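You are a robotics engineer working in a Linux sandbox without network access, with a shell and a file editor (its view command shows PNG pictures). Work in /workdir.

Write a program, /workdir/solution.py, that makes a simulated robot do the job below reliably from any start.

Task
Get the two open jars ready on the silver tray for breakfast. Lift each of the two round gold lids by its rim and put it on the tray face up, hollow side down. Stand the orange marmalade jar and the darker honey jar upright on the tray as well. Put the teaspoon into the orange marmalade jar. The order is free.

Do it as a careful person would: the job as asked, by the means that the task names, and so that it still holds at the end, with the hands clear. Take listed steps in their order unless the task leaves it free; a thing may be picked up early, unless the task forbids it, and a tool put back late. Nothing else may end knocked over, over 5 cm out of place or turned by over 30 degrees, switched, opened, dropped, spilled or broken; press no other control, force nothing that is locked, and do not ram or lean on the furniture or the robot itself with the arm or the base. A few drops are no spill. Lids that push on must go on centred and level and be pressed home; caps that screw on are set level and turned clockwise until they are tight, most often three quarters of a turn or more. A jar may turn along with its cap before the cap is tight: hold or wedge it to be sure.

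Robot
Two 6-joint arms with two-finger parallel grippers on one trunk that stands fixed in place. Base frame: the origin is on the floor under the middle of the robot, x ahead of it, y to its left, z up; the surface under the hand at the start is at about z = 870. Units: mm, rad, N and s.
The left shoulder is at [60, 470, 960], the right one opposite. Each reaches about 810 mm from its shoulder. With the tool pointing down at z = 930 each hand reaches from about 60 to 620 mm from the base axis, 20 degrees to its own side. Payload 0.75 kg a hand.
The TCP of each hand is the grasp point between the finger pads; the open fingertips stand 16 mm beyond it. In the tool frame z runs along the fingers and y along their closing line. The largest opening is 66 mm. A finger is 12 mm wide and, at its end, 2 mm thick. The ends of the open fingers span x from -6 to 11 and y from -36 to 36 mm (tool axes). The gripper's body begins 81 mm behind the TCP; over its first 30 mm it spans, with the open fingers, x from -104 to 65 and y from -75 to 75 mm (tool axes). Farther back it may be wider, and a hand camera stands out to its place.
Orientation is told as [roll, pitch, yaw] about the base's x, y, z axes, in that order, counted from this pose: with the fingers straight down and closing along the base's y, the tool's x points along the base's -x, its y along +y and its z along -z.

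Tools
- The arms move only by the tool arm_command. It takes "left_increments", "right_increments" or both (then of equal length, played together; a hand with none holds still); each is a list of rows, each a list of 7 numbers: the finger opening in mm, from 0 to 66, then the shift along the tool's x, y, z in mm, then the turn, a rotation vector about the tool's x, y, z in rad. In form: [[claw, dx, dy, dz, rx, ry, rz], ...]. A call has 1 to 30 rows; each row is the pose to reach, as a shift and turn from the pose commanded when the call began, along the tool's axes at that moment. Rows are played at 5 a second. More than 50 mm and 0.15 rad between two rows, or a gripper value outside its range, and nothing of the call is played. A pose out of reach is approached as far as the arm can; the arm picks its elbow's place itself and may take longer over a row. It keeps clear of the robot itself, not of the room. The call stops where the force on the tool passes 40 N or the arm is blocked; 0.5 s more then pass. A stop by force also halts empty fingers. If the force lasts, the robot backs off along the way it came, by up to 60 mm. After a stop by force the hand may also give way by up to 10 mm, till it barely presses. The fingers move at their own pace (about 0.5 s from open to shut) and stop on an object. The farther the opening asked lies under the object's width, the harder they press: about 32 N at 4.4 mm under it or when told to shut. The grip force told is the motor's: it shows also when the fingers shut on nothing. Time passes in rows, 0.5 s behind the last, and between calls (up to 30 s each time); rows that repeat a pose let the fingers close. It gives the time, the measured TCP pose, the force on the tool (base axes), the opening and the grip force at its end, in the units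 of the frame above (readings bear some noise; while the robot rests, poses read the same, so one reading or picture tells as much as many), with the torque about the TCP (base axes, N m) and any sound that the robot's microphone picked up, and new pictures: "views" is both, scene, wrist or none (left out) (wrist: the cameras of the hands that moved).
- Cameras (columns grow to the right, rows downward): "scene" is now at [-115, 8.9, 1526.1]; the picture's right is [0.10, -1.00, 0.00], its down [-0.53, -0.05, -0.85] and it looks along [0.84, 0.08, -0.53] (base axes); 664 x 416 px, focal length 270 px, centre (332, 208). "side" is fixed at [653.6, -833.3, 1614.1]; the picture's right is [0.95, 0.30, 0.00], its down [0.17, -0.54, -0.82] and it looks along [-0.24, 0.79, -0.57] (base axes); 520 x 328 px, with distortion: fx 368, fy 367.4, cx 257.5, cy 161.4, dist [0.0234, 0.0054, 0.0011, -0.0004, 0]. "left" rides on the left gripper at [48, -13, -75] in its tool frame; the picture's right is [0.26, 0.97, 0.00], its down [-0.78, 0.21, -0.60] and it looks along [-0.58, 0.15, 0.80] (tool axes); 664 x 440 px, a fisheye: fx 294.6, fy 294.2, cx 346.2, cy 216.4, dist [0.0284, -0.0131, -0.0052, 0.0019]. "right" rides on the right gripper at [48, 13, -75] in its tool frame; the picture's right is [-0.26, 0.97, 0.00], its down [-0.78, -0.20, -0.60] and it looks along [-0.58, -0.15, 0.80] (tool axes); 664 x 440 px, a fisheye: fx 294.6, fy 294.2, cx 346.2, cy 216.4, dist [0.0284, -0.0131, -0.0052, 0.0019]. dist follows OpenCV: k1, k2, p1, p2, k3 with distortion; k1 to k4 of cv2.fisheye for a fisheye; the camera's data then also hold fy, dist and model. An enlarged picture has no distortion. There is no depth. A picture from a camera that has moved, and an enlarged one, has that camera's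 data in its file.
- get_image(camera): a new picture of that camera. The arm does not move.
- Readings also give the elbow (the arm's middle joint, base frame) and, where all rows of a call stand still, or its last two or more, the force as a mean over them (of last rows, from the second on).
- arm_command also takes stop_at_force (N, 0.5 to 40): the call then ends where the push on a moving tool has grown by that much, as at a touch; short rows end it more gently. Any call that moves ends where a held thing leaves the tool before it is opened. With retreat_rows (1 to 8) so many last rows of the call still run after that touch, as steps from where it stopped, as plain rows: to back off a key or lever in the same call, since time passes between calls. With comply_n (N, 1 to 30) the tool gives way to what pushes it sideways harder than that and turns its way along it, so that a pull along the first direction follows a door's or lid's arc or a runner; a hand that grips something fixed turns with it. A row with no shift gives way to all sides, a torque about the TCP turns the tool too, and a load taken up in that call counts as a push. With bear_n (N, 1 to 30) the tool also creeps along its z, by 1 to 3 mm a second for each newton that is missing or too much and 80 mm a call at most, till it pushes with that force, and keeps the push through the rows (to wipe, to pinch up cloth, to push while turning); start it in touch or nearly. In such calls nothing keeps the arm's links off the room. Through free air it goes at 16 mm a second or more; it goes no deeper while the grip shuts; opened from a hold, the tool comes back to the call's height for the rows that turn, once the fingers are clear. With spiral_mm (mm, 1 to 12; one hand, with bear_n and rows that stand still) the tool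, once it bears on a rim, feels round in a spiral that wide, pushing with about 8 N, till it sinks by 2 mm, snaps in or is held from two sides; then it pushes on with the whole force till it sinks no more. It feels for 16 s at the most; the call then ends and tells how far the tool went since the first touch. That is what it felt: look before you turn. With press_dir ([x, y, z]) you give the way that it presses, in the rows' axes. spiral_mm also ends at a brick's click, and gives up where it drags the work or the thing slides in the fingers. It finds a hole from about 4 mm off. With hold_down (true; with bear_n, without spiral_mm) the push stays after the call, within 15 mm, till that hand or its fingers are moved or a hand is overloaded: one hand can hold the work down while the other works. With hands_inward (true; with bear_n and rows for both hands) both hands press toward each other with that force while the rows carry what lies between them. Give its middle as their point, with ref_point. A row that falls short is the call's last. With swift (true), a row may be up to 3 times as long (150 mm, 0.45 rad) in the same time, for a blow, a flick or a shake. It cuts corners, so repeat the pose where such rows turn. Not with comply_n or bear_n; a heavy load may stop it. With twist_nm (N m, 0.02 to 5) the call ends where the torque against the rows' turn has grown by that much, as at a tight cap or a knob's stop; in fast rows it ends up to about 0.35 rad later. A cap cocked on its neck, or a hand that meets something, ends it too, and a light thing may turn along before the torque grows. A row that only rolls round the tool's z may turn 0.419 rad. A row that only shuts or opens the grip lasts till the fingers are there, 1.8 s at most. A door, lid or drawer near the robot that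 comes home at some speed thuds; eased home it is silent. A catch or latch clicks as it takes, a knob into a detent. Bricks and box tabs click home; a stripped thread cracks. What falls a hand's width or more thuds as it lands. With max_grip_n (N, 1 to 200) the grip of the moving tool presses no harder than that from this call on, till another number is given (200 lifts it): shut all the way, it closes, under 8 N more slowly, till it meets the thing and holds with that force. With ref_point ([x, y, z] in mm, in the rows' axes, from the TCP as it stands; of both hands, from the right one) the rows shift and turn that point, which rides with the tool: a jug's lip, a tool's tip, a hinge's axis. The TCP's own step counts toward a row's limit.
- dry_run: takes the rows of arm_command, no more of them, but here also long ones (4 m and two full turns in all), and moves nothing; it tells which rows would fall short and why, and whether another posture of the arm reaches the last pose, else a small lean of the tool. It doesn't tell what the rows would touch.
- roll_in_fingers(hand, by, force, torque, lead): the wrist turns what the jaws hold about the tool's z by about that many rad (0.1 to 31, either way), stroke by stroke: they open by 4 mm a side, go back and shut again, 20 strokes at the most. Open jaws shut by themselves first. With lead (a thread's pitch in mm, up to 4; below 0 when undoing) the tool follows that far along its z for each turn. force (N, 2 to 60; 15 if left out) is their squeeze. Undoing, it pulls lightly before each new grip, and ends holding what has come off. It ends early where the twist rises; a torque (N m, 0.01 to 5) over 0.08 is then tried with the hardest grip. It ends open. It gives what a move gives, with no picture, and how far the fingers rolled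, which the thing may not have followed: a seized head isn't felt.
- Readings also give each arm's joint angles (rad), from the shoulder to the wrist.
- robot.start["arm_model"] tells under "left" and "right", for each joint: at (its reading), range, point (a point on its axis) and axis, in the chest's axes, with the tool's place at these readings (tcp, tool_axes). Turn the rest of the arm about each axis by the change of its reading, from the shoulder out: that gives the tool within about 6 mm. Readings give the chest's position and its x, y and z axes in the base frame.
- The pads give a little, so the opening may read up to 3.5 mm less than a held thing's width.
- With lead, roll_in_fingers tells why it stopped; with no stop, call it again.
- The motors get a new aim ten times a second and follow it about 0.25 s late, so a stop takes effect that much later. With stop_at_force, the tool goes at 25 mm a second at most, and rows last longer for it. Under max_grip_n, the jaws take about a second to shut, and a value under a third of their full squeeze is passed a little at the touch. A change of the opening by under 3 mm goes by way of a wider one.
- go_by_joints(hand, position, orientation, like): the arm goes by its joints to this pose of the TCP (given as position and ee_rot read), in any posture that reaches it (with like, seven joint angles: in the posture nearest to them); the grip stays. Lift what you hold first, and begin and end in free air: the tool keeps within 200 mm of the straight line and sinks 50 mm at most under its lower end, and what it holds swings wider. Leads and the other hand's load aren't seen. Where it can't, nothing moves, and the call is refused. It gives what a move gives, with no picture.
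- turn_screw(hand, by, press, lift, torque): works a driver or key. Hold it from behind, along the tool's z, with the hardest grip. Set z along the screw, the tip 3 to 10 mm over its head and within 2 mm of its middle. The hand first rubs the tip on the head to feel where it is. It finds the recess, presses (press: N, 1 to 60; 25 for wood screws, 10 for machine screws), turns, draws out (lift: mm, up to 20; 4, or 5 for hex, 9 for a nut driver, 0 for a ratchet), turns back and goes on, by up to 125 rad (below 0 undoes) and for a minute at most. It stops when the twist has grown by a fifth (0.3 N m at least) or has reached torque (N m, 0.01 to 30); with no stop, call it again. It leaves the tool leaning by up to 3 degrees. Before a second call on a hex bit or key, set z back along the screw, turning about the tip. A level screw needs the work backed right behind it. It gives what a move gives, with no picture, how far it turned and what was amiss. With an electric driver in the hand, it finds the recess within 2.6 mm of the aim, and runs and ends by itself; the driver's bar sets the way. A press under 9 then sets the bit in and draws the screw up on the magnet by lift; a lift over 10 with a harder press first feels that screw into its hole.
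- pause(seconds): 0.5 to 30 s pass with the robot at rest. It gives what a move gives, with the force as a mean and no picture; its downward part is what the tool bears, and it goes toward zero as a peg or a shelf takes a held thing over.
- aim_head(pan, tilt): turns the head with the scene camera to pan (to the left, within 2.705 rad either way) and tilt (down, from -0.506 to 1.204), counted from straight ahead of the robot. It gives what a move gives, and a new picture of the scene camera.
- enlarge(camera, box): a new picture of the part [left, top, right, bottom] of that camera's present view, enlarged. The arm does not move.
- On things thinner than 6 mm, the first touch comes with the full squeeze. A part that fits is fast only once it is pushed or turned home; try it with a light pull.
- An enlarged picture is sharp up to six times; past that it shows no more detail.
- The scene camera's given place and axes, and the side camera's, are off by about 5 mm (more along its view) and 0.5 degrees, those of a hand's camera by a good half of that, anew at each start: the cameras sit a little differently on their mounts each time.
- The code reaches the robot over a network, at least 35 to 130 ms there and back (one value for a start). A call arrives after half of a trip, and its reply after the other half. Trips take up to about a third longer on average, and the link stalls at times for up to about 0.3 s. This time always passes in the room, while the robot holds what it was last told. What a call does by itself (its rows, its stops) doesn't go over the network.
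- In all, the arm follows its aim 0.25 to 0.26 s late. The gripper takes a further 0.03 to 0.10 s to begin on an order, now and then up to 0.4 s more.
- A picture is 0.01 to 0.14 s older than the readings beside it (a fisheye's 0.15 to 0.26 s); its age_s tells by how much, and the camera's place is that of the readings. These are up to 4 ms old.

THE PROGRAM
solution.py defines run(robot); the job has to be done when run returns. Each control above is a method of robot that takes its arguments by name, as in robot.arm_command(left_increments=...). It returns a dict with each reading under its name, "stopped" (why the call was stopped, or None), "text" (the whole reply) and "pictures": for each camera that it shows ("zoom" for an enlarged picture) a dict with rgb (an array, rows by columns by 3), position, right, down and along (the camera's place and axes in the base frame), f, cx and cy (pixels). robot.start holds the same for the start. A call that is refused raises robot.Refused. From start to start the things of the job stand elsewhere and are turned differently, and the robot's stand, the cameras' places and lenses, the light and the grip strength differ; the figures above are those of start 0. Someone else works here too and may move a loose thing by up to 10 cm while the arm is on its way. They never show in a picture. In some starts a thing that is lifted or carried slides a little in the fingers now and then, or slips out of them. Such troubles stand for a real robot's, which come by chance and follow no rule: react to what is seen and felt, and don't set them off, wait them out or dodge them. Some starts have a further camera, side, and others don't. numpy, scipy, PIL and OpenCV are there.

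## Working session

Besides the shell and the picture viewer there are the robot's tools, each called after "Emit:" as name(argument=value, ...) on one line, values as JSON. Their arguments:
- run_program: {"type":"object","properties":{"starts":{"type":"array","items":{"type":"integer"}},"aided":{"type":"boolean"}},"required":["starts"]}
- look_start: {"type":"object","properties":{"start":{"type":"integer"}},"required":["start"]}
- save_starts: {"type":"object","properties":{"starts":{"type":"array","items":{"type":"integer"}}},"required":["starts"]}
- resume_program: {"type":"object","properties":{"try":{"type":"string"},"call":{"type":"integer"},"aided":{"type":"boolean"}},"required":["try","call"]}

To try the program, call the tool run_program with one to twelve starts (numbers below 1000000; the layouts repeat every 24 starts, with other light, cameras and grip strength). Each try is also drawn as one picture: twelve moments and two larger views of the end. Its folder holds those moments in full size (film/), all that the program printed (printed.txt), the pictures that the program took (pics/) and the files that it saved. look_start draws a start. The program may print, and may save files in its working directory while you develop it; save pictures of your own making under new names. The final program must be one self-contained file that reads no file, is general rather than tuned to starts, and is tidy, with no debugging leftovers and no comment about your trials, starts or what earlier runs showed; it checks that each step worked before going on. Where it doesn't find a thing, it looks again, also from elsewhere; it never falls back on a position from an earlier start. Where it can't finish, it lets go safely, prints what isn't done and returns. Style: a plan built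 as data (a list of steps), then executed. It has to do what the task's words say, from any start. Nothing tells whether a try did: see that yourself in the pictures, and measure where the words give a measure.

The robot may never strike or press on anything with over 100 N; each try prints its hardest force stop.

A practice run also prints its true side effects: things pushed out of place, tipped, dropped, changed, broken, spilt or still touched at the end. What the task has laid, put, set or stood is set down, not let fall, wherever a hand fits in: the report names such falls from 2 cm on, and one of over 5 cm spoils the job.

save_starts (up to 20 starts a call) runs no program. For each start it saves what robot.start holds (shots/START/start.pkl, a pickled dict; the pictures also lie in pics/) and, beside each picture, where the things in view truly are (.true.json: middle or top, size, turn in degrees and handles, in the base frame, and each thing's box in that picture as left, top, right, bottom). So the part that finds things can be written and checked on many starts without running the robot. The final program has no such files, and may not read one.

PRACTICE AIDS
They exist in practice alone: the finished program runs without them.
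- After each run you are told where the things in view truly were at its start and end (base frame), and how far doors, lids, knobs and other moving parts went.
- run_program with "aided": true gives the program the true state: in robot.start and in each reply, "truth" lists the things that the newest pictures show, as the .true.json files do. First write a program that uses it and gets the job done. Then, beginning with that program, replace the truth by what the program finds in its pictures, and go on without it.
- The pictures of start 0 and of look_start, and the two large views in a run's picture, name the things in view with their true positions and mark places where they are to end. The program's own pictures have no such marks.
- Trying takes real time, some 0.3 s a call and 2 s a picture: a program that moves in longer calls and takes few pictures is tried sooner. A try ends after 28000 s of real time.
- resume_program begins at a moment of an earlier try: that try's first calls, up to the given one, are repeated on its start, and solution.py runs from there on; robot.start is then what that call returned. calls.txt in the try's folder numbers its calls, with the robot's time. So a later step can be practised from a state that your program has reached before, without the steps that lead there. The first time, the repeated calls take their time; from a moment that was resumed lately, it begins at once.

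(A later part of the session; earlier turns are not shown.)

```bash
cd /workdir && cat src/f_plan.py src/g_hand.py
```

```text
# ---------------------------------------------------------------- the plan

@dataclass(frozen=True, eq=False)
class Step:
    """One hand takes one thing and sets it down at spot; the teaspoon goes into the marmalade."""
    name: str
    hand: str
    pitch: float
    skew: float = 0.0           # of the tool from the arm's plane
    draw: float = 0.0           # how far a distant jar is drawn in before it is lifted
    spot: np.ndarray = None
    side: float = 0.0           # the way that the wrist twists for the teaspoon
    pinch: float = -51.0        # where the teaspoon is held, from its middle toward the bowl

    def doubt(self, failed):
        """A cost for having failed in a like way before."""
        alike = [step for step in failed if (step.name, step.hand, step.draw) == (self.name, self.hand, self.draw)]
        same = [step for step in alike if (step.pitch, step.skew, step.pinch) == (self.pitch, self.skew, self.pinch)]
        return 0.8 * len(alike) ** 2 + 1.5 * len(same)


MOST_TWIST = 2.97
LOOKING_PITCH, DIP_PITCH = np.radians([45, 76])
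FINGERTIPS = np.array([3.0, 0.0, 16.0])
JAR_FLOOR, OVER_JAR = 6.0, 140.0
SPOON_PITCHES, SPOON_PINCHES = {0: 0, 8: 2, -8: 3, 16: 8}, {-51: 0, -38: 2, -25: 4, -12: 7, 0: 12}    # each with its cost
HEAD = np.array([-120.0, 0.0, 1505.0])


def hand_points(opening):
    """Points on the outside of a hand, in the tool frame."""
    fingers = [(3 + front * (6 + 0.3 * back), side * (opening / 2 + 3 + 0.35 * back), 16 - back)
               for back in (0, 20, 45, 70) for front in (-1, 1) for side in (-1, 1)]
    rail = itertools.product((-30, 30), (-75, -38, 0, 38, 75), (-81, -111))
    brackets = itertools.product((-104, -67, 65), (-35, 0, 35), (-81, -111))
    wrist = [45 * level(angle) - back * UP for angle in np.arange(6) * np.pi / 3 for back in (150, 200)]
    return np.array([*fingers, *rail, *brackets, *wrist], float)


OPEN_HAND, NARROW_HAND = hand_points(OPEN), hand_points(NARROW)


def grasp_pose(step, foot, back=0.0, up=0.0):
    """The tool pose that holds a round thing, or a station on the way to it."""
    height, depth = KINDS[step.name].hold
    centre, axis = foot.place(height * UP), foot.axes[:, 2]
    yaw = bearing(step.hand, centre) + step.skew
    pitch = min(step.pitch, LOOKING_PITCH) if back > 40 else step.pitch
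    axes = tool_axes(yaw, pitch - np.arctan2(axis @ level(yaw), axis[2]))
    axes = axes @ about_z(np.arctan((axis @ axes[:, 1]) / (axis @ axes[:, 0])))
    return Pose(centre - depth * axes[:, 2] - back * level(yaw) + up * UP, axes)


def lifted(step, pose, height):
    """Lids go straight up, jars by the elbow alone."""
    return raised(step.hand, pose, height) if KINDS[step.name].glass else pose.shifted(height * UP)


def drawn_in(step, pose):
    return pose.shifted(-step.draw * level(bearing(step.hand, pose.at)))


def handle_pose(step, spoon, up=0.0):
    """The tool pose that has the spoon's handle between the fingertips and its bowl in the camera's view."""
    point = spoon.place(step.pinch * AHEAD)
    plane = bearing(step.hand, point)
    twist = step.side + wrap(plane - heading(spoon.axes[:, 0]) - step.side)
    axes = tool_axes(plane - np.clip(twist, -MOST_TWIST, MOST_TWIST), step.pitch)
    pose = Pose(point + up * UP - axes @ FINGERTIPS, axes)
    return within_reach(step.hand, pose) if up > 40 else pose


def spoon_in_hand(step, droop=0.0):
    """The spoon in the tool frame, when its bowl has sunk by droop since it was pinched."""
    axes = FINGERS_DOWN @ about_y(step.pitch + droop)
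    return Pose(FINGERTIPS - step.pinch * axes[:, 0], axes)


def dip_pose(step, in_hand, point):
    """The tool pose, fingers nearly level and camera on top, that brings in_hand (tool frame) to point."""
    at = point
    for _ in range(4):
        axes = tool_axes(bearing(step.hand, at), DIP_PITCH, step.side * MOST_TWIST)
        at = point - axes @ in_hand
    return Pose(at, axes)


def tray_margin(tray, points):
    """How far the points lie inside the tray's flat floor."""
    return (TRAY_HALF - TRAY_WALL - np.abs(tray.local(points)[..., :2])).min(axis=-1)


def on_tray(scene, name):
    return tray_margin(scene[TRAY], scene[name].at) > KINDS[name].shape.radius - 5


def room(points, scene, *without, upward=1.0):
    """How far each set of points (the last axis but one) stays from the things; height counts upward times."""
    least = np.full(points.shape[:-2], 100.0)
    for name in set(scene) - set(without):
        if name == TRAY:
            aside, top = np.abs(tray_margin(scene[TRAY], points) + TRAY_WALL / 2) - TRAY_WALL / 2, TRAY_HEIGHT
        elif name == SPOON:
            x, y, _ = np.moveaxis(scene[SPOON].local(points), -1, 0)
            aside, top = np.hypot(np.maximum(np.abs(x) - 55, 0), y) - 15, 14.0
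        elif name == DIPPED_SPOON:
            aside, top = apart(points, scene[name].at) - 32, 145.0
        else:
            aside, top = apart(points, scene[name].at) - KINDS[name].shape.radius, KINDS[name].shape.height
        least = np.minimum(least, np.maximum(aside, upward * (points[..., 2] - TABLE - top)).min(axis=-1))
    return least


def shortfall(value, ample, least):
    """A cost that is 0 where value is ample, rises to 9 where it is the least allowed, and is endless below."""
    return np.where(value < least, np.inf, 9 * (np.maximum(ample - value, 0) / (ample - least)) ** 2)


def cheapest(ways):
    return min(ways, key=lambda way: way[0])


def strain(hand, wrists, loaded=False):
    """The cost of reaching so far with the wrist (the last axis but one runs over its places)."""
    spare = 597 - np.linalg.norm(wrists - SHOULDER[hand], axis=-1).max(axis=-1)
    return shortfall(spare, 60, 22 * loaded)


def carried(hand, points, foot, spots):
    """Points that ride with a thing, once it has been taken from foot to each of the spots."""
    turns = turn((bearing(hand, spots) - bearing(hand, foot))[:, None] * UP)
    return spots[:, None] + (points - foot) @ turns.transpose(0, 2, 1)


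def body_points(step, foot):
    """Points on the hand and the thing: on the way in, and as the thing is carried."""
    kind = KINDS[step.name]
    ring = foot.place(kind.shape.radius * level(np.arange(12) * np.pi / 6))
    poses = [grasp_pose(step, foot, *station) for station in ((0, 0), *kind.approach[1:3])]
    held = np.vstack([poses[0].place(OPEN_HAND), ring, [foot.at]])
    return np.vstack([held, *(pose.place(OPEN_HAND) for pose in poses[1:])]), held + lifted(step, poses[0], kind.lift).at - poses[0].at


def wrist_points(step, foot):
    grasp = grasp_pose(step, foot)
    return np.array([pose.place(WRIST) for pose in (grasp, lifted(step, grasp, KINDS[step.name].lift))])


def taking_cost(step, scene):
    foot = scene[step.name]
    hand = np.vstack([grasp_pose(step, foot, *at).place(OPEN_HAND) for at in ((0, 0), *KINDS[step.name].approach[1:])])
    cost = shortfall(room(hand, scene, step.name), 22, 0)
    cost += strain(step.hand, wrist_points(step, drawn_in(step, foot)), KINDS[step.name].glass)
    if step.draw:
        swept = np.vstack([body_points(step, foot.toward(drawn_in(step, foot), part))[0] for part in (0.4, 0.7, 1)])
        cost += 5 + step.draw / 25 + strain(step.hand, wrist_points(step, foot)[:1])
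        cost += shortfall(room(swept, scene, step.name), 25, 8)
    return float(cost + 5 * abs(step.skew))


def placing_costs(step, scene, spots):
    """The cost of carrying the step's thing from where it is to each of the spots."""
    foot, hand = drawn_in(step, scene[step.name]), step.hand
    glass = KINDS[step.name].glass
    costs = strain(hand, carried(hand, wrist_points(step, foot), foot.at, spots), glass) + 0.003 * apart(spots, foot.at)
    if glass and overtaxed(hand, grasp_pose(step, foot)):
        costs[apart(spots, SHOULDER[hand]) < apart(foot.at, SHOULDER[hand])] = np.inf
    fine = np.isfinite(costs)
    if fine.any():
        standing, flying = body_points(step, foot)
        gap = room(carried(hand, standing, foot.at, spots[fine]), scene, step.name, TRAY)
        gap = np.minimum(gap, room(carried(hand, standing, foot.at, spots[fine]), {TRAY: scene[TRAY]}) + 10)
        for part in np.linspace(0.1, 1, 11):
            midway = carried(hand, flying - TRAY_FLOOR * UP, foot.at, between(hand, foot.at, spots[fine], part))
            gap = np.minimum(gap, room(midway, scene, step.name, TRAY, upward=2.0) + 4 * (part < 0.3))
        costs[fine] += shortfall(gap, 36, 10)
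    return costs


def spoon_ways(hand, scene):
    """The steps by which that hand could take the spoon, with their costs."""
    spoon, ways = scene[SPOON], []
    for (pitch, pitch_cost), (pinch, pinch_cost) in itertools.product(SPOON_PITCHES.items(), SPOON_PINCHES.items()):
        side = np.copysign(1, wrap(bearing(hand, spoon.place(pinch * AHEAD)) - heading(spoon.axes[:, 0])))
        step = Step(SPOON, hand, np.radians(pitch), side=side, pinch=pinch)
        pose = handle_pose(step, spoon)
        cost = strain(hand, pose.place([WRIST])) + shortfall(room(pose.place(NARROW_HAND), scene, SPOON), 20, -2)
        ways.append((pitch_cost + pinch_cost + float(cost), step))
    return ways


def dipping_points(hand, part, spots):
    """Where these points of the hand get to as it puts the spoon into a jar at each of the spots."""
    foot = SHOULDER[hand] * [1, 1, 0] + [650, 0, TABLE]
    steps = [Step(SPOON, hand, 0.0, side=side) for side in (-1, 1)]
    poses = [dip_pose(step, spoon_in_hand(step).place(TIP), foot + height * UP) for step in steps for height in (JAR_FLOOR, OVER_JAR)]
    return carried(hand, np.vstack([pose.place(part) for pose in poses]), foot, spots)


def dipping_costs(hand, scene, spots):
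    gap = room(dipping_points(hand, OPEN_HAND, spots), scene, SPOON, MARMALADE_JAR)
    return strain(hand, dipping_points(hand, WRIST, spots)) + shortfall(gap, 25, 3)


def best_dip(scene, failed=()):
    dips = {hand: dipping_costs(hand, scene, scene[MARMALADE_JAR].at[None])[0] for hand in HANDS}
    return cheapest((cost + step.doubt(failed) + dips[hand], step) for hand in HANDS for cost, step in spoon_ways(hand, scene))


def settled(scene):
    """The scene without what is still to be moved onto the tray."""
    return {name: pose for name, pose in scene.items() if name not in TO_MOVE or on_tray(scene, name)}


def spoon_costs(hand, name, scene, spots):
    """What it would cost that hand to fetch the spoon and to dip it, with the named thing at each of the spots."""
    rest = {other: pose for other, pose in settled(scene).items() if other != name}
    fetching, step = cheapest(spoon_ways(hand, {other: pose for other, pose in rest.items() if other not in TO_MOVE}))
    points, dipping = handle_pose(step, scene[SPOON]).place(NARROW_HAND), np.zeros(len(spots))
    if name == MARMALADE_JAR:
        dipping += dipping_costs(hand, rest, spots)
    elif MARMALADE_JAR in rest:
        dipping += dipping_costs(hand, {}, rest[MARMALADE_JAR].at[None])
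        points = np.vstack([points, dipping_points(hand, OPEN_HAND, rest[MARMALADE_JAR].at[None])[0]])
    gap = room(points - (spots - WORK_MIDDLE)[:, None], {name: upright(WORK_MIDDLE)})
    return fetching + shortfall(gap, 25, 3), dipping


def tray_spots(name, scene):
    """Spots on the tray and their costs: off the rim, in the head's sight, and handy for dealing with the spoon."""
    kind, tray = KINDS[name], scene[TRAY]
    spots = tray.place(grid((AHEAD, TRAY_HALF[0], 14), (LEFT, TRAY_HALF[1], 14)))
    costs = shortfall(tray_margin(tray, spots) - kind.shape.radius, 30, 10)
    spots, costs = spots[np.isfinite(costs)], costs[np.isfinite(costs)]
    costs += 0.004 * (130 + (spots - tray.at) @ AHEAD * (-1 if kind.glass else 1))
    behind = level(heading(tray.at - HEAD))
    for other in set(TO_MOVE) & set(settled(scene)) - {name}:
        offsets = scene[other].at - spots
        depth = np.clip(offsets @ behind, -115 * KINDS[other].glass, 115 * kind.glass)
        costs += 4 * ramp(np.linalg.norm(offsets - depth[:, None] * behind, axis=1), 85, 45)
    if SPOON in scene:
        fetching, dipping = np.stack([spoon_costs(hand, name, scene, spots) for hand in HANDS], axis=1)
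        extra = np.minimum((fetching + dipping).min(axis=0), 40) + 0.1 * np.minimum(dipping.max(axis=0), 10)
        costs += extra if kind is MARMALADE else extra - extra.min()
    return spots, costs


def counter_spots(name, scene, next_hand):
    """Spots beside the tray where one hand can leave a thing for the other, and their costs."""
    spots = np.array([565.0, 0.0, TABLE]) + grid((AHEAD, 200, 40), (LEFT, 320, 40))
    spots = spots[tray_margin(scene[TRAY], spots) < -TRAY_WALL - KINDS[name].shape.radius - 15]
    return spots, 11 + (np.maximum(apart(spots, SHOULDER[next_hand]) - 580, 0) / 50) ** 2


def ways_to_move(name, scene, failed, hand, spots, spot_costs):
    """The cheapest steps, with their costs, that take the thing to one of the spots, no two of them close."""
    kind, ways = KINDS[name], []
    for draw, skew, (rank, pitch) in itertools.product((0, 30, 60, 90) if kind.glass else (0,), (0.0, 0.5, -0.5),
                                                       enumerate(kind.pitches)):
        step = Step(name, hand, np.radians(pitch), skew, draw)
        if not draw or overtaxed(hand, grasp_pose(step, scene[name])) or any(other.name == name for other in failed):
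            cost = 0.4 * rank + step.doubt(failed) + taking_cost(step, scene)
            if cost + spot_costs.min() < min((way[0] for way in ways), default=np.inf) + 1:
                costs = cost + spot_costs + placing_costs(step, scene, spots)
                ways += [(costs[k], step, spots[k]) for k in np.flatnonzero(np.isfinite(costs))]
    chosen = []
    for cost, step, spot in sorted(ways, key=lambda way: way[0]):
        if len(chosen) < 4 and all(apart(spot, other.spot) > 55 for _, other in chosen):
            chosen.append((cost, replace(step, spot=spot)))
    return chosen


def ways_to_do(name, scene, failed):
    hands = [hand for hand in HANDS if apart(scene[name].at, SHOULDER[hand]) < 800]
    spots = tray_spots(name, scene)
    ways = [way for hand in hands for way in ways_to_move(name, scene, failed, hand, *spots)]
    if min((cost for cost, _ in ways), default=np.inf) > 15:
        for hand, other in (HANDS, HANDS[::-1]):
            if hand in hands and apart(scene[name].at, SHOULDER[other]) > 680:
                ways += ways_to_move(name, scene, failed, hand, *counter_spots(name, scene, other))[:2]
    return ways


def make_plan(scene, to_do, failed):
    """A list of steps that does as many of these things as can be done, the spoon last.

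    A beam search over the order and the spots: a part of a plan is judged by its own cost
    and by what the rest would cost at best.
    """
    dips = SPOON in to_do and MARMALADE_JAR in scene
    things = frozenset(to_do) - {SPOON}
    if dips and best_dip(settled(scene) | {MARMALADE_JAR: scene[MARMALADE_JAR]})[0] > 15:
        things |= set(TO_MOVE) & set(scene)
    least = {name: min([cost for cost, _ in ways_to_do(name, scene, failed)] + [15.0]) for name in things}
    beam, endings = [(0.0, [], scene, things)], []
    while beam:
        grown = []
        for total, steps, now, left in beam:
            cost, dip = best_dip(now, failed) if dips and on_tray(now, MARMALADE_JAR) else (np.inf, None)
            undone = sum(not on_tray(now, name) for name in left)
            endings.append((total + 200 * undone + min(cost, 190), steps + [dip] * bool(np.isfinite(cost))))
            for name in sorted(left):
                if sum(step.name == name for step in steps) < 2:
                    for cost, step in ways_to_do(name, now, failed):
                        then = now | {name: upright(step.spot)}
                        rest = left - {name} if on_tray(then, name) else left
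                        outlook = total + cost + sum(2.0 if other == name else least[other] for other in rest)
                        grown.append((outlook, (total + cost, steps + [step], then, rest)))
        beam = []
        for _, entry in sorted(grown, key=lambda pair: pair[0]):
            rivals = [now for _, _, now, left in beam if left == entry[3]]
            if len(beam) < 10 and len(rivals) < 4 and not any(alike(entry[2], now) for now in rivals):
                beam.append(entry)
    return cheapest(endings)[1]


# ---------------------------------------------------------------- a hand with its camera

class Hand(Arm):
    """An arm and its camera. What the camera shows is told in the frame of the arm's own readings."""

    def __init__(self, robot, hand):
        super().__init__(robot, hand)
        self.mount, self.mount_support = None, 0.0
        self.look(robot.start)

    def look(self, reply=None):
        view = View((reply or self.robot.get_image(camera=self.hand))["pictures"][self.hand])
        view.pose = self.pose.holding(view.pose)
        if self.opening == OPEN and self.mount_support < 0.99:
            self.find_mount(view)
        view.pose = self.pose.times(self.mount or view.pose)
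        return view

    def find_mount(self, view):
        """Works out where the camera truly sits from where it sees the fingertips."""
        mask, outline, tool = finger_mask(view), finger_outline(OPEN), upright((0, 0, 0))
        start = seek(view, mask, outline, tool, grid((AHEAD, 10, 1), (LEFT, 10, 1), (UP, 9, 3)), 2)[0]
        found = fit(view, mask, outline, start, tool, view.pose.at, [3, 3, 3, 0.005, 0.005, 0.005], 5)
        if found.support > max(self.mount_support, 0.9):
            self.mount, self.mount_support = found.pose.holding(view.pose), found.support

    def look_around(self):
        """Views of the counter from three places high over its front edge."""
        views = []
        for outward in (0.0, -0.4, -0.8):
            self.swing(resting(self.hand, outward))
            views.append(self.look())
        self.park()
        return views

    def sight(self, name, expected, span):
        """The pose of a round thing that is expected within span of that pose."""
        kind, view = KINDS[name], self.look()
        colours = balanced(view, expected.at)
        mask = outline_mask(view, colours, kind, expected.at)
        view.usable = view.usable * silhouette(view, expected.place(380 * level(np.arange(0, 6.3, 0.05))), 0)
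        toward = level(heading(expected.at - view.pose.at))
        shifts = grid((toward, span, 3), (np.cross(UP, toward), span + 9, 3), (UP, min(span, 21), 3))
        start = seek(view, mask, kind.shape.outline, expected, shifts, 3)[0]
        spread = np.repeat([10, 0.06], 3) * min(span / 18, 1)
        found = fit(view, mask, kind.shape.outline, start, expected, self.pose.at, spread, 8, 1.0 * kind.glass)
        core = view.pixels(found.pose.place(kind.shape.core))[None]
        cover = sample(np.maximum(kind.colour(colours), 0.3 * tinged(colours)), core).sum() / max(sample(view.usable, core).sum(), 1)
        LOG('sight', name, view, found, cover, self, expected)
        if found.support < (0.4 if span < 18 else 0.55 if cover > 0.6 * kind.cover else 0.8):
            raise Trouble(f"the {self.hand} hand does not see the {name} where it was")
        return found.pose

    def sight_spoon(self, expected, span, rise):
        """The pose of the spoon on the counter, expected within span and rise of that pose."""
        view = self.look()
        mask = steel_mask(balanced(view, expected.at))
        shifts = grid((AHEAD, span, 3), (LEFT, span, 3), (UP, rise, 6))
        pose = match(view, blurred(mask, 2.5), SPOON_PATTERN, spun(expected, 0.12, 0.06), shifts)[0]
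        shifts = grid((AHEAD, 4, 1), (LEFT, 4, 1), (UP, min(rise, 4), 2))
        pose, score = match(view, blurred(mask, 1.2), SPOON_PATTERN, spun(pose, 0.045, 0.015), shifts)
        LOG('spoon', view, pose, score, self, expected)
        if score < 0.3:
            raise Trouble(f"the {self.hand} hand does not see the teaspoon where it was")
        return pose

    def sight_held_spoon(self, step, empty):
        """The spoon in the tool frame; empty is the view from the same pose without it.

        A narrow grip tells that the handle has turned on its edge; then it cannot droop, and the fingers hide it.
        """
        if self.width < 4:
            return spoon_in_hand(step, -0.04)
        view = self.look()
        mask = blurred((2 * changed(empty, view, 3) - 1) * past_fingers(empty), 1.0)
        found = []
        for droop in np.radians(np.arange(-12, 30, 1.5)):
            held = spoon_in_hand(step, droop)
            poses = [self.pose.times(held.turned(angle * UP, FINGERTIPS)) for angle in np.arange(-0.06, 0.07, 0.03)]
            shifts = grid((poses[2].axes[:, 0], 15, 3), (self.pose.axes[:, 1], 2, 1))
            pose, score = match(view, mask, SPOON_PATTERN, poses, shifts)
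            found.append((score - 0.3 * abs(droop - 0.03), self.pose.holding(pose)))
        score, held = max(found, key=lambda pair: pair[0])
        LOG('pair', empty, view, self, held, score)
        if score < 0.35:
            raise Trouble(f"the {self.hand} hand does not see how it holds the teaspoon")
        return held

    def check_marmalade_below(self, empty, jar):
        """The marmalade has to show between the fingers; empty is a view that tells where they hide it."""
        view = self.look()
        surface = jar.place(22 * level(np.arange(0, 6.3, 0.4)) + 72 * UP)
        region = silhouette(view, surface, 0) * past_fingers(empty) * view.usable
        share = ((tinged(balanced(view, jar.at)) * region).sum() + 100) / (region.sum() + 100)
        LOG('below', view, surface, share, region.sum())
        if share < 0.25:
            raise Trouble("the marmalade jar is not under the teaspoon")

    def holds(self, name):
        least, most = (0.8, 14) if name == SPOON else (46, 63.5)
        return self.opening == 0 and least < self.width < most

    def check_hold(self, name):
        if not self.holds(name):
            raise Trouble(f"the {name} is not in the {self.hand} hand")
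```

```bash
cd /workdir && cat src/h_do.py
```

```text
# ---------------------------------------------------------------- the steps

def take(hand, step, foot):
    """Closes in on a round thing by sight and grips it; returns its pose."""
    kind = KINDS[step.name]
    for station, span, within in zip(kind.approach[1:], (36, 9, 6), (14, 5, 3)):
        for _ in range(3):
            hand.go(grasp_pose(step, foot, *station))
            foot = hand.sight(step.name, foot, span)
            if hand.pose.gap(grasp_pose(step, foot, *station))[0] < within:
                break
    hand.go(grasp_pose(step, foot), 6.0)
    LOG('at', 'grasp', hand, grasp_pose(step, foot))
    hand.relax()
    hand.grip(0.0)
    LOG('at', 'gripped', hand, grasp_pose(step, foot))
    hand.check_hold(step.name)
    return foot


def carry(hand, step, foot, spot):
    """Lifts the gripped thing from foot and brings it over the spot."""
    kind = KINDS[step.name]
    grasp = Pose(hand.pose.at, grasp_pose(step, foot).axes)
    if step.draw:
        hand.load = 0.4
        hand.go(drawn_in(step, grasp), 3.0)
        LOG('at', 'drawn', hand, drawn_in(step, grasp))
    hand.load = float(kind.glass)
    for height, stride in ((9, 2.5), (kind.lift, 8.0)):
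        hand.rise(grasp.shifted(height * UP), stride)
        hand.check_hold(step.name)
    LOG('at', 'lifted', hand, lifted(step, grasp, kind.lift))
    LOG('look', hand, 'lifted')
    swing = (bearing(hand.hand, spot) - bearing(hand.hand, foot.at)) * UP
    over = lifted(step, grasp.turned(swing, foot.at).shifted(spot - foot.at + TRAY_FLOOR * UP), kind.lift - TRAY_FLOOR)
    shoulder = SHOULDER[hand.hand]
    outward = apart(over.at, shoulder) - apart(hand.pose.at, shoulder)
    if kind.glass and overtaxed(hand.hand, drawn_in(step, grasp)) and -20 < outward < 8:
        over = hand.pose.turned(swing, shoulder)
    hand.go(over, 15.0)
    LOG('at', 'carried', hand, over)
    LOG('look', hand, 'carried')
    hand.check_hold(step.name)


def set_down(hand, height):
    """Lowers the hand till what it holds stands; that is due when the TCP is at that height."""
    down = hand.pose.shifted((height - hand.pose.at[2]) * UP)
    hand.rise(down.shifted(12 * UP), 8.0)
    hand.touch_down(down.shifted(12 * UP), 40)
    LOG('at', 'down', hand, down)
    LOG('look', hand, 'down')


def back_off(hand, opening, stations):
    """Opens the hand that far and takes it out through the stations, given as (back, up); it ends wide open."""
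    hand.load = 0.0
    if hand.opening < opening:
        hand.grip(opening)
    start, ahead = hand.pose, level(heading(hand.pose.axes[:, 2]))
    for (back, up), stride in zip(stations, (8.0, 25.0, 25.0)):
        hand.go(within_reach(hand.hand, start.shifted(up * UP - back * ahead)), stride)
        hand.opening = OPEN


def move(hand, step, scene):
    """Takes a jar or a lid to the step's spot, or puts it back if the arm is stopped on the way."""
    approach = KINDS[step.name].approach
    hand.swing(within_reach(hand.hand, grasp_pose(step, scene[step.name], *approach[0])))
    try:
        foot = take(hand, step, scene[step.name])
        grasp = hand.pose
        try:
            carry(hand, step, foot, step.spot + foot.at - scene[step.name].at)
        except Stopped:
            if hand.holds(step.name):
                hand.go(lifted(step, grasp, KINDS[step.name].lift), 8.0)
            raise
        finally:
            if hand.holds(step.name):
                set_down(hand, grasp.at[2] + TRAY_FLOOR)
    finally:
        back_off(hand, OPEN, (approach[3], approach[1], approach[0]))


def take_spoon(hand, step, spoon):
    """Pinches the spoon's handle with the fingertips on the counter; returns the tool pose at which it did."""
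    for up, span in ((90, 36), (30, 9)):
        hand.go(handle_pose(step, spoon, up))
        spoon = hand.sight_spoon(spoon, span, 12 if up > 50 else 6)
    hand.opening = NARROW
    hand.go(handle_pose(step, spoon, 14), 10.0)
    hand.touch_down(handle_pose(step, spoon, 14), 40)
    grasp = Pose(hand.pose.at, handle_pose(step, spoon).axes)
    hand.grip(0.0)
    LOG('at', 'spoon gripped', hand, handle_pose(step, spoon))
    hand.go(grasp.shifted(30 * UP), 8.0)
    LOG('look', hand, 'spoon lifted')
    hand.check_hold(SPOON)
    return grasp


def lower_spoon(hand, step, empty, jar):
    """Takes the spoon down the middle of the jar till its tip nears the floor or the fingers near the rim.

    The last look comes while the spoon is still clean: it would drip if it were taken out again.
    """
    held, mouth = hand.sight_held_spoon(step, empty), MARMALADE_SHAPE.height
    for point, height, within in ((TIP, mouth + 8, 12), (BOWL, mouth, 15), (NECK, JAR_FLOOR + (TIP - NECK)[0], 25)):
        goal = dip_pose(step, held.place(point), jar.place(height * UP))
        goal = goal.shifted(max(mouth + 17 - jar.local(goal.place(FINGERTIPS))[2], 0) * UP)
        for _ in range(2):
            with contextlib.suppress(Stopped):
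                hand.go(goal, 10.0)
            LOG('at', 'dip', hand, goal)
            LOG('look', hand, 'dip')
            hand.check_hold(SPOON)
            if hand.pose.gap(goal)[0] < within:
                break
        else:
            raise Trouble("the teaspoon does not go into the jar")
        if height > mouth:
            hand.check_marmalade_below(empty, jar)


def dip(hand, step, scene):
    """Puts the teaspoon into the marmalade. The hand first looks at the jar from where it will hold the spoon."""
    jar = scene[MARMALADE_JAR]
    for span in (36, 9):
        lookout = dip_pose(step, spoon_in_hand(step).place(TIP), jar.place(OVER_JAR * UP))
        hand.swing(lookout)
        jar = hand.sight(MARMALADE_JAR, jar, span)
    hand.grip(7.5)
    empty = hand.look()
    hand.opening = OPEN
    hand.swing(handle_pose(step, scene[SPOON], 190))
    try:
        grasp = take_spoon(hand, step, scene[SPOON])
        aloft = within_reach(hand.hand, grasp.shifted(190 * UP - step.pinch * scene[SPOON].axes[:, 0]))
        hand.go(aloft)
        hand.check_hold(SPOON)
        hand.swing(lookout)
        try:
            lower_spoon(hand, step, empty, jar)
        except Trouble:
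            if hand.holds(SPOON):
                hand.go(lookout, 10.0)
                hand.swing(aloft)
                hand.go(grasp.shifted(8 * UP), 15.0)
                hand.touch_down(grasp.shifted(8 * UP), 24)
            raise
    finally:
        back_off(hand, NARROW, ((0, 55), (0, 160)))
        LOG('look', hand, 'spoon left')


# ---------------------------------------------------------------- the job

JOB = (*TO_MOVE, SPOON)
MOST_STEPS = 18


def head_view(robot, pan):
    """The middle band of the head's picture at twice the size, its two halves matched in exposure."""
    rows, columns = robot.aim_head(pan=pan, tilt=0.76)["pictures"]["scene"]["rgb"].shape[:2]
    boxes = [[left, rows // 4, left + columns // 2, rows // 4 + rows // 2] for left in (0, columns // 2)]
    halves = [robot.enlarge(camera="scene", box=box)["pictures"]["zoom"] for box in boxes]
    left, right = (half["rgb"] + 1.0 for half in halves)
    return View({**halves[0], "rgb": np.hstack([left, right * np.median(left[:, -2:] / right[:, :2], axis=(0, 1))])})


def views_of_counter(robot, hands):
    for pan in (0.0, 0.35, -0.35):
        yield head_view(robot, pan)
    for hand in hands.values():
        yield from hand.look_around()


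def survey(robot, hands, before_dips):
    """Where things are now, and the first view of it; looks from more and more places till all are found."""
    scene, first = {}, None
    for view in views_of_counter(robot, hands):
        scene, first = completed(scene, search(view, before_dips)), first or view
        if all(name in scene or is_done(scene, name) for name in (TRAY, *JOB)):
            break
        LOG('NOTE missing', [name for name in (TRAY, *JOB) if name not in scene])
    return scene, first


def is_done(scene, name):
    if name == SPOON:
        return DIPPED_SPOON in scene
    return name in TO_MOVE and name in scene and TRAY in scene and on_tray(scene, name)


def run(robot):
    hands = {side: Hand(robot, side) for side in HANDS}
    scene, plan, failed, before_dips = {}, [], [], []
    for steps_left in range(MOST_STEPS, -1, -1):
        step = None
        try:
            for hand in hands.values():
                hand.park()
            seen, view = survey(robot, hands, before_dips)
            expected, scene = scene, named_like(seen, scene)
            LOG('scene', scene)
            to_do = [name for name in JOB if name in scene and not is_done(scene, name)]
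            if not (to_do and TRAY in scene and steps_left):
                break
            if not plan or not alike(scene, expected):
                plan = make_plan(scene, to_do, failed)
            if not plan:
                break
            step = plan.pop(0)
            LOG('step', step)
            if not hands[step.hand].mount:
                hands[step.hand].look_around()
            if step.name == SPOON:
                before_dips.append(view)
                dip(hands[step.hand], step, scene)
            else:
                move(hands[step.hand], step, scene)
                scene[step.name] = upright(step.spot)
        except (Trouble, robot.Refused) as trouble:
            LOG('TROUBLE', trouble)
            plan, failed = [], failed + [step] * bool(step)
    missing = [name + ("" if name in scene else " (not found)") for name in JOB if not is_done(scene, name)]
    print("Not done: " + ", ".join(missing) if missing else "Lids and jars are on the tray, the teaspoon is in the marmalade.")
```

```bash
cd /workdir && cat dev/log.py && cat dev/exp_held.py && cat dev/ev30.py && cat dev/final.sh dev/build.sh dev/sub.py dev/sum.py
```

```text
# ---------------------------------------------------------------- development logging
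import pickle, time, traceback
from PIL import Image
np.set_printoptions(precision=1, suppress=True, linewidth=200)
_log = open('log.txt', 'w')
DEBUG, _STATE, _DATA = [], dict(truth=None, calls=0, t=0, pics=0), []
def say(*a): print('%3d %5.0f' % (_STATE['calls'], _STATE['t']), *a, file=_log, flush=True)
def _draw(v, items, name):
    im = np.clip(v.rgb * 1.2, 0, 255).astype(np.uint8)
    for pts, col in items:
        for u in v.pixels(pts):
            if np.all(np.abs(u) < 5000): cv2.circle(im, (int(u[0] * 16), int(u[1] * 16)), 10, col, -1, cv2.LINE_AA, 4)
    cv2.putText(im, '%d %s' % (_STATE['calls'], name), (8, 22), 0, .7, (255, 255, 0), 2)
    Image.fromarray(im).save('v%03d.jpg' % _STATE['calls'], quality=88)
def _truth(name, near):
    key = {'first lid': 'lid', 'second lid': 'lid', 'marmalade jar': 'orange marmalade jar', 'tray': 'baking tray'}.get(name, name)
    c = [t for t in _STATE['truth'] or [] if t['name'] == key]
    return min(c, key=lambda t: apart(np.array(t['centre']), near)) if c else None
def _tell(name, near):
    t = _truth(name, near)
    return 'true %s foot %s tilt %s yaw %s' % (t['centre'][:2], t['foot_top_z'], t['tilt'], t['yaw']) if t else ''
def LOG(what, *a):
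    if what == 'sight':
        name, view, found, cover, hand, expected = a
        say(' sight', name, 'sup %.2f vis %.2f cov %.2f' % (found.support, found.visible, cover), 'at', found.pose.at, 'moved', found.pose.at - expected.at,
            'tilt', np.degrees(found.pose.axes[:2, 2] @ about_z(bearing(hand.hand, found.pose.at))[:2, :2]), 'mount %.2f' % hand.mount_support, _tell(name, found.pose.at))
        if KINDS[name].glass: pickle.dump(dict(name=name, rgb=cv2.imencode('.png', view.rgb.astype(np.uint8))[1], cam=(view.focal, view.middle, view.dist), view=(view.pose.at, view.pose.axes), tool=(hand.pose.at, hand.pose.axes), expected=(expected.at, expected.axes), found=(found.pose.at, found.pose.axes), support=found.support), open('s%03d.pkl' % _STATE['calls'], 'wb'))
        _draw(view, [(KINDS[name].shape.outline(found.pose, view.pose.at)[0], (0, 255, 0))], name)
    elif what == 'spoon':
        view, pose, score, hand, expected = a
        say(' spoon', '%.2f' % score, pose.at, 'moved', pose.at - expected.at, 'yaw %.1f' % np.degrees(heading(pose.axes[:, 0])), _tell(SPOON, pose.at))
        _draw(view, [(pose.place(SPOON_PATTERN[0][SPOON_PATTERN[1] < 0]), (0, 255, 0))], 'spoon')
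    elif what == 'pair':
        empty, view, hand, held, score = a
        pickle.dump(dict(a=empty.rgb.astype(np.uint8), b=view.rgb.astype(np.uint8), cam=(view.focal, view.middle, view.dist), pa=(empty.pose.at, empty.pose.axes), pb=(view.pose.at, view.pose.axes), tool=(hand.pose.at, hand.pose.axes), hand=hand.hand, truth=dict(_STATE.get('all', {}))), open('p%03d.pkl' % _STATE['calls'], 'wb'))
        _draw(view, [(hand.pose.times(held).place(SPOON_PATTERN[0][SPOON_PATTERN[1] < 0]), (0, 255, 0))], 'pair'); say('  pair %.2f tilt %.0f' % (score, np.degrees(np.arcsin(-hand.pose.times(held).axes[2, 0]))), held.place(_STATE['step'].pinch * AHEAD), _tell(SPOON, hand.pose.at))
    elif what == 'below':
        view, surface, share, area = a
        say('  below %.2f area %d' % (share, area)); _draw(view, [(surface, (0, 255, 0))], 'below %.2f' % share)
    elif what == 'at':
        tag, hand, goal = a
        if 'gripped' in tag: _STATE['gripped'] = True
        say(' ', tag, 'err', (hand.pose.at - goal.at) @ about_z(bearing(hand.hand, goal.at)), 'deg', np.degrees(turn_of(hand.pose.axes @ goal.axes.T) @ about_z(bearing(hand.hand, goal.at))),
            'w %.1f' % hand.width, 'F', np.array(_STATE['reply'][hand.hand + '_contact_force']) @ about_z(bearing(hand.hand, goal.at)), 'q', hand.joints.round(2).tolist())
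    elif what == 'look':
        hand, tag = a
        if LOOKS or tag == 'spoon left': _draw(hand.look(), [], tag)
        name = _STATE['step'].name
        say('  look', tag, _tell(name, hand.pose.at))
    elif what == 'scene':
        sc = a[0]; out = []
        for n, p in sc.items():
            t = _truth(n, p.at); out.append('%s %s%s' % (n[:3], p.at[:2].round(), '%s' % (p.at - t['centre'])[:2].round() if t else ''))
        say('scene', *out, *DEBUG); DEBUG.clear()
    elif what == 'step':
        s = _STATE['step'] = a[0]; _STATE['gripped'] = False
        say('STEP', s.name, s.hand, round(np.degrees(s.pitch)), s.skew, s.draw, s.spot if s.spot is not None else s.pinch)
    else:
        say(what, *a)
def _note_truth(truth):
    _STATE['truth'] = truth; T = _STATE.setdefault('all', {})
    for t in truth:
        if 'size' not in t: continue
        n = t['name']
        if n == 'lid': n = 'lid%d' % (t['size'][0] > 60.5)
        mine = _STATE.get('step') and {'first lid': 'lid', 'second lid': 'lid', MARMALADE_JAR: 'orange marmalade jar'}.get(_STATE['step'].name, _STATE['step'].name) == t['name'] and _STATE.get('gripped')
        if n in T and not mine and (np.linalg.norm(np.subtract(T[n]['centre'], t['centre'])) > 4 or abs(T[n]['tilt'] - t['tilt']) > 4):
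            say('MOVED', n, T[n]['centre'], '->', t['centre'], 'yaw', T[n]['yaw'], '->', t['yaw'], 'tilt', t['tilt'])
        T[n] = t
class _Spy:
    def __init__(self, robot): self._robot, self.start, self.Refused = robot, robot.start, robot.Refused
    def __getattr__(self, name):
        def call(**k):
            r = getattr(self._robot, name)(**k)
            _STATE['reply'] = r; _STATE['calls'] += 1; _STATE['t'] = r.get('t', _STATE['t'])
            if r.get('truth'): _note_truth(r['truth'])
            if r.get('stopped'): say('STOPPED', r['stopped'])
            for line in r['text'].split('\n'):
                if 'sound' in line or 'heard' in line: say('SOUND', line)
            return r
        return call
_play = Arm.play
_joints = open('joints.txt', 'w')
def _logged_play(self, aims, **options):
    try: _play(self, aims, **options)
    finally:
        f = lambda v: ' '.join('%5d' % round(x * 1000) for x in v)
        print(_STATE['calls'], self.hand[0], 'n%2d' % len(aims), 'q', f(self.joints), '| lag', f(self.joints - joints_for(self.hand, aims[-1])), '| z %.1f' % self.pose.at[2], 'F', np.array(_STATE['reply'][self.hand + '_contact_force']) @ about_z(self.joints[0]), file=_joints, flush=True)
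Arm.play = _logged_play
_head_view = head_view
def head_view(robot, pan):
    view = _head_view(robot, pan)
    Image.fromarray(view.rgb.astype(np.uint8)).save('h%03d.png' % _STATE['calls'])
    pickle.dump(dict(at=view.pose.at, axes=view.pose.axes, f=view.focal, c=view.middle, truth=dict(_STATE.get('all', {}))), open('h%03d.pkl' % _STATE['calls'], 'wb'))
    return view
_run = run
LOOKS = False
def run(robot):
    if robot.start.get('truth'): _note_truth(robot.start['truth'])
    spy = _Spy(robot)
    if 'left' not in robot.start.get('pictures', {}):
        spy.start = {**robot.start, 'pictures': {h: robot.get_image(camera=h)['pictures'][h] for h in HANDS}}
        _init = Arm.__init__
        def init(self, *a):
            _init(self, *a); self.aim = resting(self.hand, 0.5)
        Arm.__init__ = init
    try: _run(spy)
    except Exception: say(traceback.format_exc()); print(traceback.format_exc()[-300:])

_sight_held = Hand.sight_held_spoon
_swing = Hand.swing
_dip = dip
_H = {}
def _cam(v): return dict(rgb=np.clip(v.rgb,0,255).astype(np.uint8), f=v.focal, c=v.middle, dist=v.dist, model=v.model, pose=(v.pose.at, v.pose.axes))
def dip(hand, step, scene):
    _H.update(scene={n: (p.at, p.axes) for n, p in scene.items()}, before=_cam(_H['last']))
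    _dip(hand, step, scene)
_hv = head_view
def head_view(robot, pan):
    v = _hv(robot, pan)
    if pan == 0: _H['last'] = v
    return v
def _back(hand): return hand.pose.shifted(-50 * level(bearing(hand.hand, hand.pose.at)))
_grip = Hand.grip
def grip(self, opening):
    _grip(self, opening)
    if opening == 7.5:
        here = self.pose; _H['back'] = _back(self)
        self.go(_H['back'], 10.0); _H['empty2'] = _cam(self.look()); self.go(here, 10.0)
Hand.grip = grip
_check = Hand.check_hold
def check_hold(self, name):
    if name == SPOON and self.pose.at[2] > 1020 and self.pose.axes[2, 2] < -0.9:
        v = self.look(); _draw(v, [], 'aloft'); say('  aloft', _tell(SPOON, self.pose.at), 'z %.0f' % self.pose.at[2])
    _check(self, name)
Hand.check_hold = check_hold
_lower = lower_spoon
def lower_spoon(hand, step, empty, jar):
    here = hand.pose
    hand.go(_back(hand), 10.0); _H['held2'] = _cam(hand.look()); _H['tool2'] = (hand.pose.at, hand.pose.axes); hand.go(here, 10.0)
    _H.update(head=_cam(_head_view(hand.robot, 0.0)), jar=(jar.at, jar.axes), tool=(hand.pose.at, hand.pose.axes), step=(step.hand, step.pitch, step.pinch, step.side),
              empty=_cam(empty), held=_cam(hand.look()), truth=dict(_STATE.get('all', {})), width=hand.width)
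    pickle.dump({k: v for k, v in _H.items() if k not in ('last', 'back')}, open('q%03d.pkl' % _STATE['calls'], 'wb'))
    _lower(hand, step, empty, jar)
import sys; sys.argv=['x']; __name__='x'
exec(open('/workdir/dev/ev29.py').read())
D=np.radians(np.arange(-12,31,3))
def prof(a,b,tool,step,slack):
    mask=blurred((2*changed(a,b,slack)-1)*past_fingers(a),1.0); out=[]
    for d in D:
        held=spoon_in_hand(step,d)
        poses=[tool.times(held.turned(angle*UP,FINGERTIPS)) for angle in np.arange(-0.06,0.07,0.03)]
        out.append(match(b,mask,SPOON_PATTERN,poses,grid((poses[2].axes[:,0],9,3),(tool.axes[:,1],2,1)))[1])
    return np.array(out)
print(' '*14,' '.join('%3d'%round(np.degrees(d)) for d in D))
for tag,Q in cases():
    for k,(a,b,t) in enumerate(((Q['empty'],Q['held'],Q['tool']),(Q['empty2'],Q['held2'],Pose(*Q['tool2'])))):
        p=prof(a,b,t,Q['step'],3)
        print(tag,k,'t%3d'%Q['truth']['teaspoon']['tilt'],' '.join('%3d'%round(100*(x-p.max())) for x in p),'%.2f'%p.max())
cd /workdir; cat src/[a-z]_*.py | grep -v -E '^\s*(LOG\(|DEBUG\.)' > dev/final.py; python -c "import ast;ast.parse(open('/workdir/dev/final.py').read())"; grep -n -E 'LOG|DEBUG' dev/final.py; wc dev/final.py
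cd /workdir && cat src/[a-z]_*.py dev/log.py > solution.py && python -c "import ast;ast.parse(open('solution.py').read())"
def sub(p,*pairs):
    p='/workdir/'+p; s=open(p).read()
    for a,b in zip(pairs[::2],pairs[1::2]):
        assert s.count(a)==1,(p,a,s.count(a))
        s=s.replace(a,b)
    open(p,'w').write(s)
import sys,glob,re
for r in sorted(glob.glob('/workdir/runs/'+sys.argv[1]+'*'),key=lambda r:int(r.split('start')[1])):
    L=open(r+'/log.txt').read().split('\n')
    steps=[l.split('STEP ')[1].split() for l in L if 'STEP' in l]
    print(r.split('/')[-1],'t',L[-2].split()[1] if L[-2].strip() else '?',' '.join(s[0][:3]+(s[2][0] if s[0]!='teaspoon' else s[1][0]).upper() for s in steps))
    for l in L:
        if re.search('TROUBLE|STOPPED|SOUND|Error|MOVED|NOTE',l): print('    ',l[:int(sys.argv[2]) if len(sys.argv)>2 else 150])
```

```bash
cd /workdir && cat dev/slips.py dev/slides.py dev/ev24.py dev/common.py dev/sh2.py; ls runs | tail -30; df -h /workdir | tail -1
```

```text
import glob,re,os,sys
n=0; tot={}
for r in sorted(glob.glob('/workdir/runs/0[2-9]*_start*'),key=lambda f:(f.split('/')[-1][:3],int(f.split('start')[1]))):
    if not os.path.exists(r+'/log.txt') or r.split('/')[-1][:3]<(sys.argv[1] if len(sys.argv)>1 else '026'): continue
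    L=open(r+'/log.txt').read().split('\n'); step=None; g=None; k=0
    for i,l in enumerate(L):
        if 'STEP' in l: step=l.split('STEP ')[1][:26]; g=None; told=False
        if 'gripped err' in l and step: g=float(l.split()[1]); w=re.search(r'w (\S+)',l)[1]; k+=1; tot[step[:3]]=tot.get(step[:3],0)+1
        if g and not told and ('left the tool' in l or 'is not in the' in l):
            told=True
            print(r.split('/')[-1].replace('_start',':'),'grip#%d'%k,step,'w',w,'dt %.0f'%(float(l.split()[1])-g),(re.search(r'row \d+',l) or ['check'])[0],'lifted' if any('lifted err' in x for x in L[max(i-3,0):i]) else '')
print(tot)
import glob,re,os,sys,collections
rows=[]
for r in sorted(glob.glob('/workdir/runs/0[3-9]*_start*'),key=lambda f:(f.split('/')[-1][:3],int(f.split('start')[1]))):
    if not os.path.exists(r+'/log.txt') or r.split('/')[-1][:3]<(sys.argv[1] if len(sys.argv)>1 else '033'): continue
    cur=None
    for l in open(r+'/log.txt'):
        if 'STEP' in l:
            s=l.split('STEP ')[1].split(); cur=dict(run=r.split('/')[-1].replace('_start',':'),name=s[0][:3],pitch=s[3]) if s[0]!='teaspoon' else None
        if cur is None: continue
        for k in ('gripped','lifted','carried'):
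            if k+' err' in l:
                cur[k]=float(re.search(r'w (\S+)',l)[1]); cur[k+'_e']=float(re.search(r'err \[([^\]]*)\]',l)[1].split()[2])
                if k=='gripped': rows.append(cur)
            m=re.search('look '+k+r' true.*foot \[([\d.]+), ([\d.]+)\] tilt (\d+)',l)
            if m: cur[k+'_z']=(float(m[1])+float(m[2]))/2; cur[k+'_t']=int(m[3])
        if 'left the tool' in l or 'is not in the' in l: cur['slip']=1
C=collections.Counter(); S=collections.Counter()
for c in rows: C[c['name'],c['pitch']]+=1; S[c['name'],c['pitch']]+=c.get('slip',0)
print({k:(S[k],C[k]) for k in sorted(C)})
nom={'hon':958,'mar':961.5,'fir':913,'sec':913}
for c in rows:
    if 'carried_z' in c and 'lifted_z' in c:
        a,b=c['lifted_z']-c['lifted_e']-nom[c['name']],c['carried_z']-c['carried_e']-nom[c['name']]
        if a<-4 or b-a<-5 or c['carried_t']>5 or abs(c['carried']-c['gripped'])>1.2: print(c['run'],c['name'],c['pitch'],'w',c['gripped'],c['lifted'],c['carried'],'dz %.0f %.0f'%(a,b),'tilt',c['lifted_t'],c['carried_t'])
import sys; args=sys.argv[1:]
exec(open('/workdir/dev/common.py').read()); cv2.setNumThreads(1)
def pairs(pat='0[3-9]*'):
    for f in sorted(glob.glob('/workdir/runs/%s/p*.pkl'%pat),key=lambda f:(f.split('/')[-2][:3],int(f.split('start')[1].split('/')[0]))):
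        P=pickle.load(open(f,'rb')); tag=f.split('/')[-2]
        if tag.startswith('040'): continue
        def V(rgb,p): return View(dict(rgb=rgb,f=P['cam'][0][0],fy=P['cam'][0][1],cx=P['cam'][1][0],cy=P['cam'][1][1],model='fisheye',dist=P['cam'][2],right=[1,0,0],down=[0,1,0],along=[0,0,1],position=[0,0,0]),Pose(*p))
        L=open(os.path.dirname(f)+'/log.txt').read().split('\n'); c=int(f[-7:-4])
        st=[l for l in L if 'STEP teaspoon' in l and int(l.split()[0])<c][-1].split()
        grip=float(st[-1]) if st[-1]!='None' else -51. if '(-51.0' in open(os.path.dirname(f)+'/solution.py').read() else -43.
        yield tag[:3]+tag[9:],V(P['a'],P['pa']),V(P['b'],P['pb']),Pose(*P['tool']),Step(SPOON,P['hand'],np.radians(float(st[5])),pinch=grip),P['truth'].get('teaspoon')
if __name__=='__main__':
  ims=[]
  for tag,a,b,tool,step,t in pairs():
    if tag in args:
        mask = blurred((2 * changed(a, b, 3) - 1) * past_fingers(a), 1.0)
        box=(250,130,170,260); P=SPOON_PATTERN[0][SPOON_PATTERN[1]<0]
        it=[(tool.times(spoon_in_hand(step,d)).place(P),c) for d,c in ((0,(0,255,0)),(0.24,(255,0,255)))]
        ims+=[draw(a,[],box,2,1),draw(b,[],box,2,1),draw(b,it,box,2,base=(mask+1)/2)]
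  sheet(ims,6)
import sys,pickle,glob,os,time
DEBUG=[]
for f in sorted(glob.glob('/workdir/src/[a-z]_*.py')): exec(compile(open(f).read(),f,'exec'))
from PIL import Image
np.set_printoptions(precision=1,suppress=True,linewidth=200)
def draw(v,items,box=None,K=1,gain=1.2,base=None):
    im=np.clip(v.rgb*gain,0,255).astype(np.uint8) if base is None else np.repeat((base*200).astype(np.uint8)[...,None],3,2)
    im=cv2.resize(im,None,fx=K,fy=K,interpolation=cv2.INTER_CUBIC)
    for pts,col in items:
        for u in (v.pixels(pts)+.5)*K-.5:
            if np.all(np.abs(u)<5000): cv2.circle(im,(int(u[0]*16),int(u[1]*16)),12,col,-1,cv2.LINE_AA,4)
    if box is not None:
        im=np.pad(im,((600,600),(600,600),(0,0)))[600+int(box[1]*K):600+int(box[1]*K)+int(box[3]*K),600+int(box[0]*K):600+int(box[0]*K)+int(box[2]*K)]
    return im
def sheet(ims,cols,path='/workdir/dev/m.png'):
    h=max(i.shape[0] for i in ims);w=max(i.shape[1] for i in ims)
    W=np.zeros((h*((len(ims)+cols-1)//cols),w*cols,3),np.uint8)
    for k,i in enumerate(ims): W[h*(k//cols):h*(k//cols)+i.shape[0],w*(k%cols):w*(k%cols)+i.shape[1]]=i
    Image.fromarray(W).save(path)
def calib(pic,pose,width=66):
    v=View(pic); v.pose=pose.holding(v.pose); I=upright([0,0,0]); F=finger_mask(v); o=finger_outline(width)
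    p,sc=seek(v,F,o,I,grid(([1,0,0],10,1),([0,1,0],10,1),([0,0,1],9,3)),2)
    f=fit(v,F,o,p,I,v.pose.at,[3,3,3,.005,.005,.005],5)
    return f.pose.holding(v.pose),f
import sys,glob
from PIL import Image
cols=int(sys.argv[1]); K=float(sys.argv[2]); fs=[]
for a in sys.argv[3:]:
    r,s,calls=a.split(':')
    fs+=['/workdir/runs/%s_start%s/v%03d.jpg'%(r,s,int(c)) for c in calls.split(',')]
w,h=int(664*K),int(440*K)
W=Image.new('RGB',(w*cols,h*((len(fs)+cols-1)//cols)))
for k,f in enumerate(fs): W.paste(Image.open(f).resize((w,h),Image.LANCZOS),(w*(k%cols),h*(k//cols)))
W.save('/workdir/dev/m.png')
044_start66
045_start72
045_start73
045_start74
045_start75
045_start76
045_start77
045_start78
045_start79
045_start80
045_start81
045_start82
045_start83
046_start76
047_start73
047_start76
047_start77
047_start82
048_start73
048_start76
048_start84
048_start85
048_start86
048_start87
048_start88
048_start89
048_start90
048_start91
048_start92
048_start93
/dev/vda        252G  5.4G   76G   7% /
```

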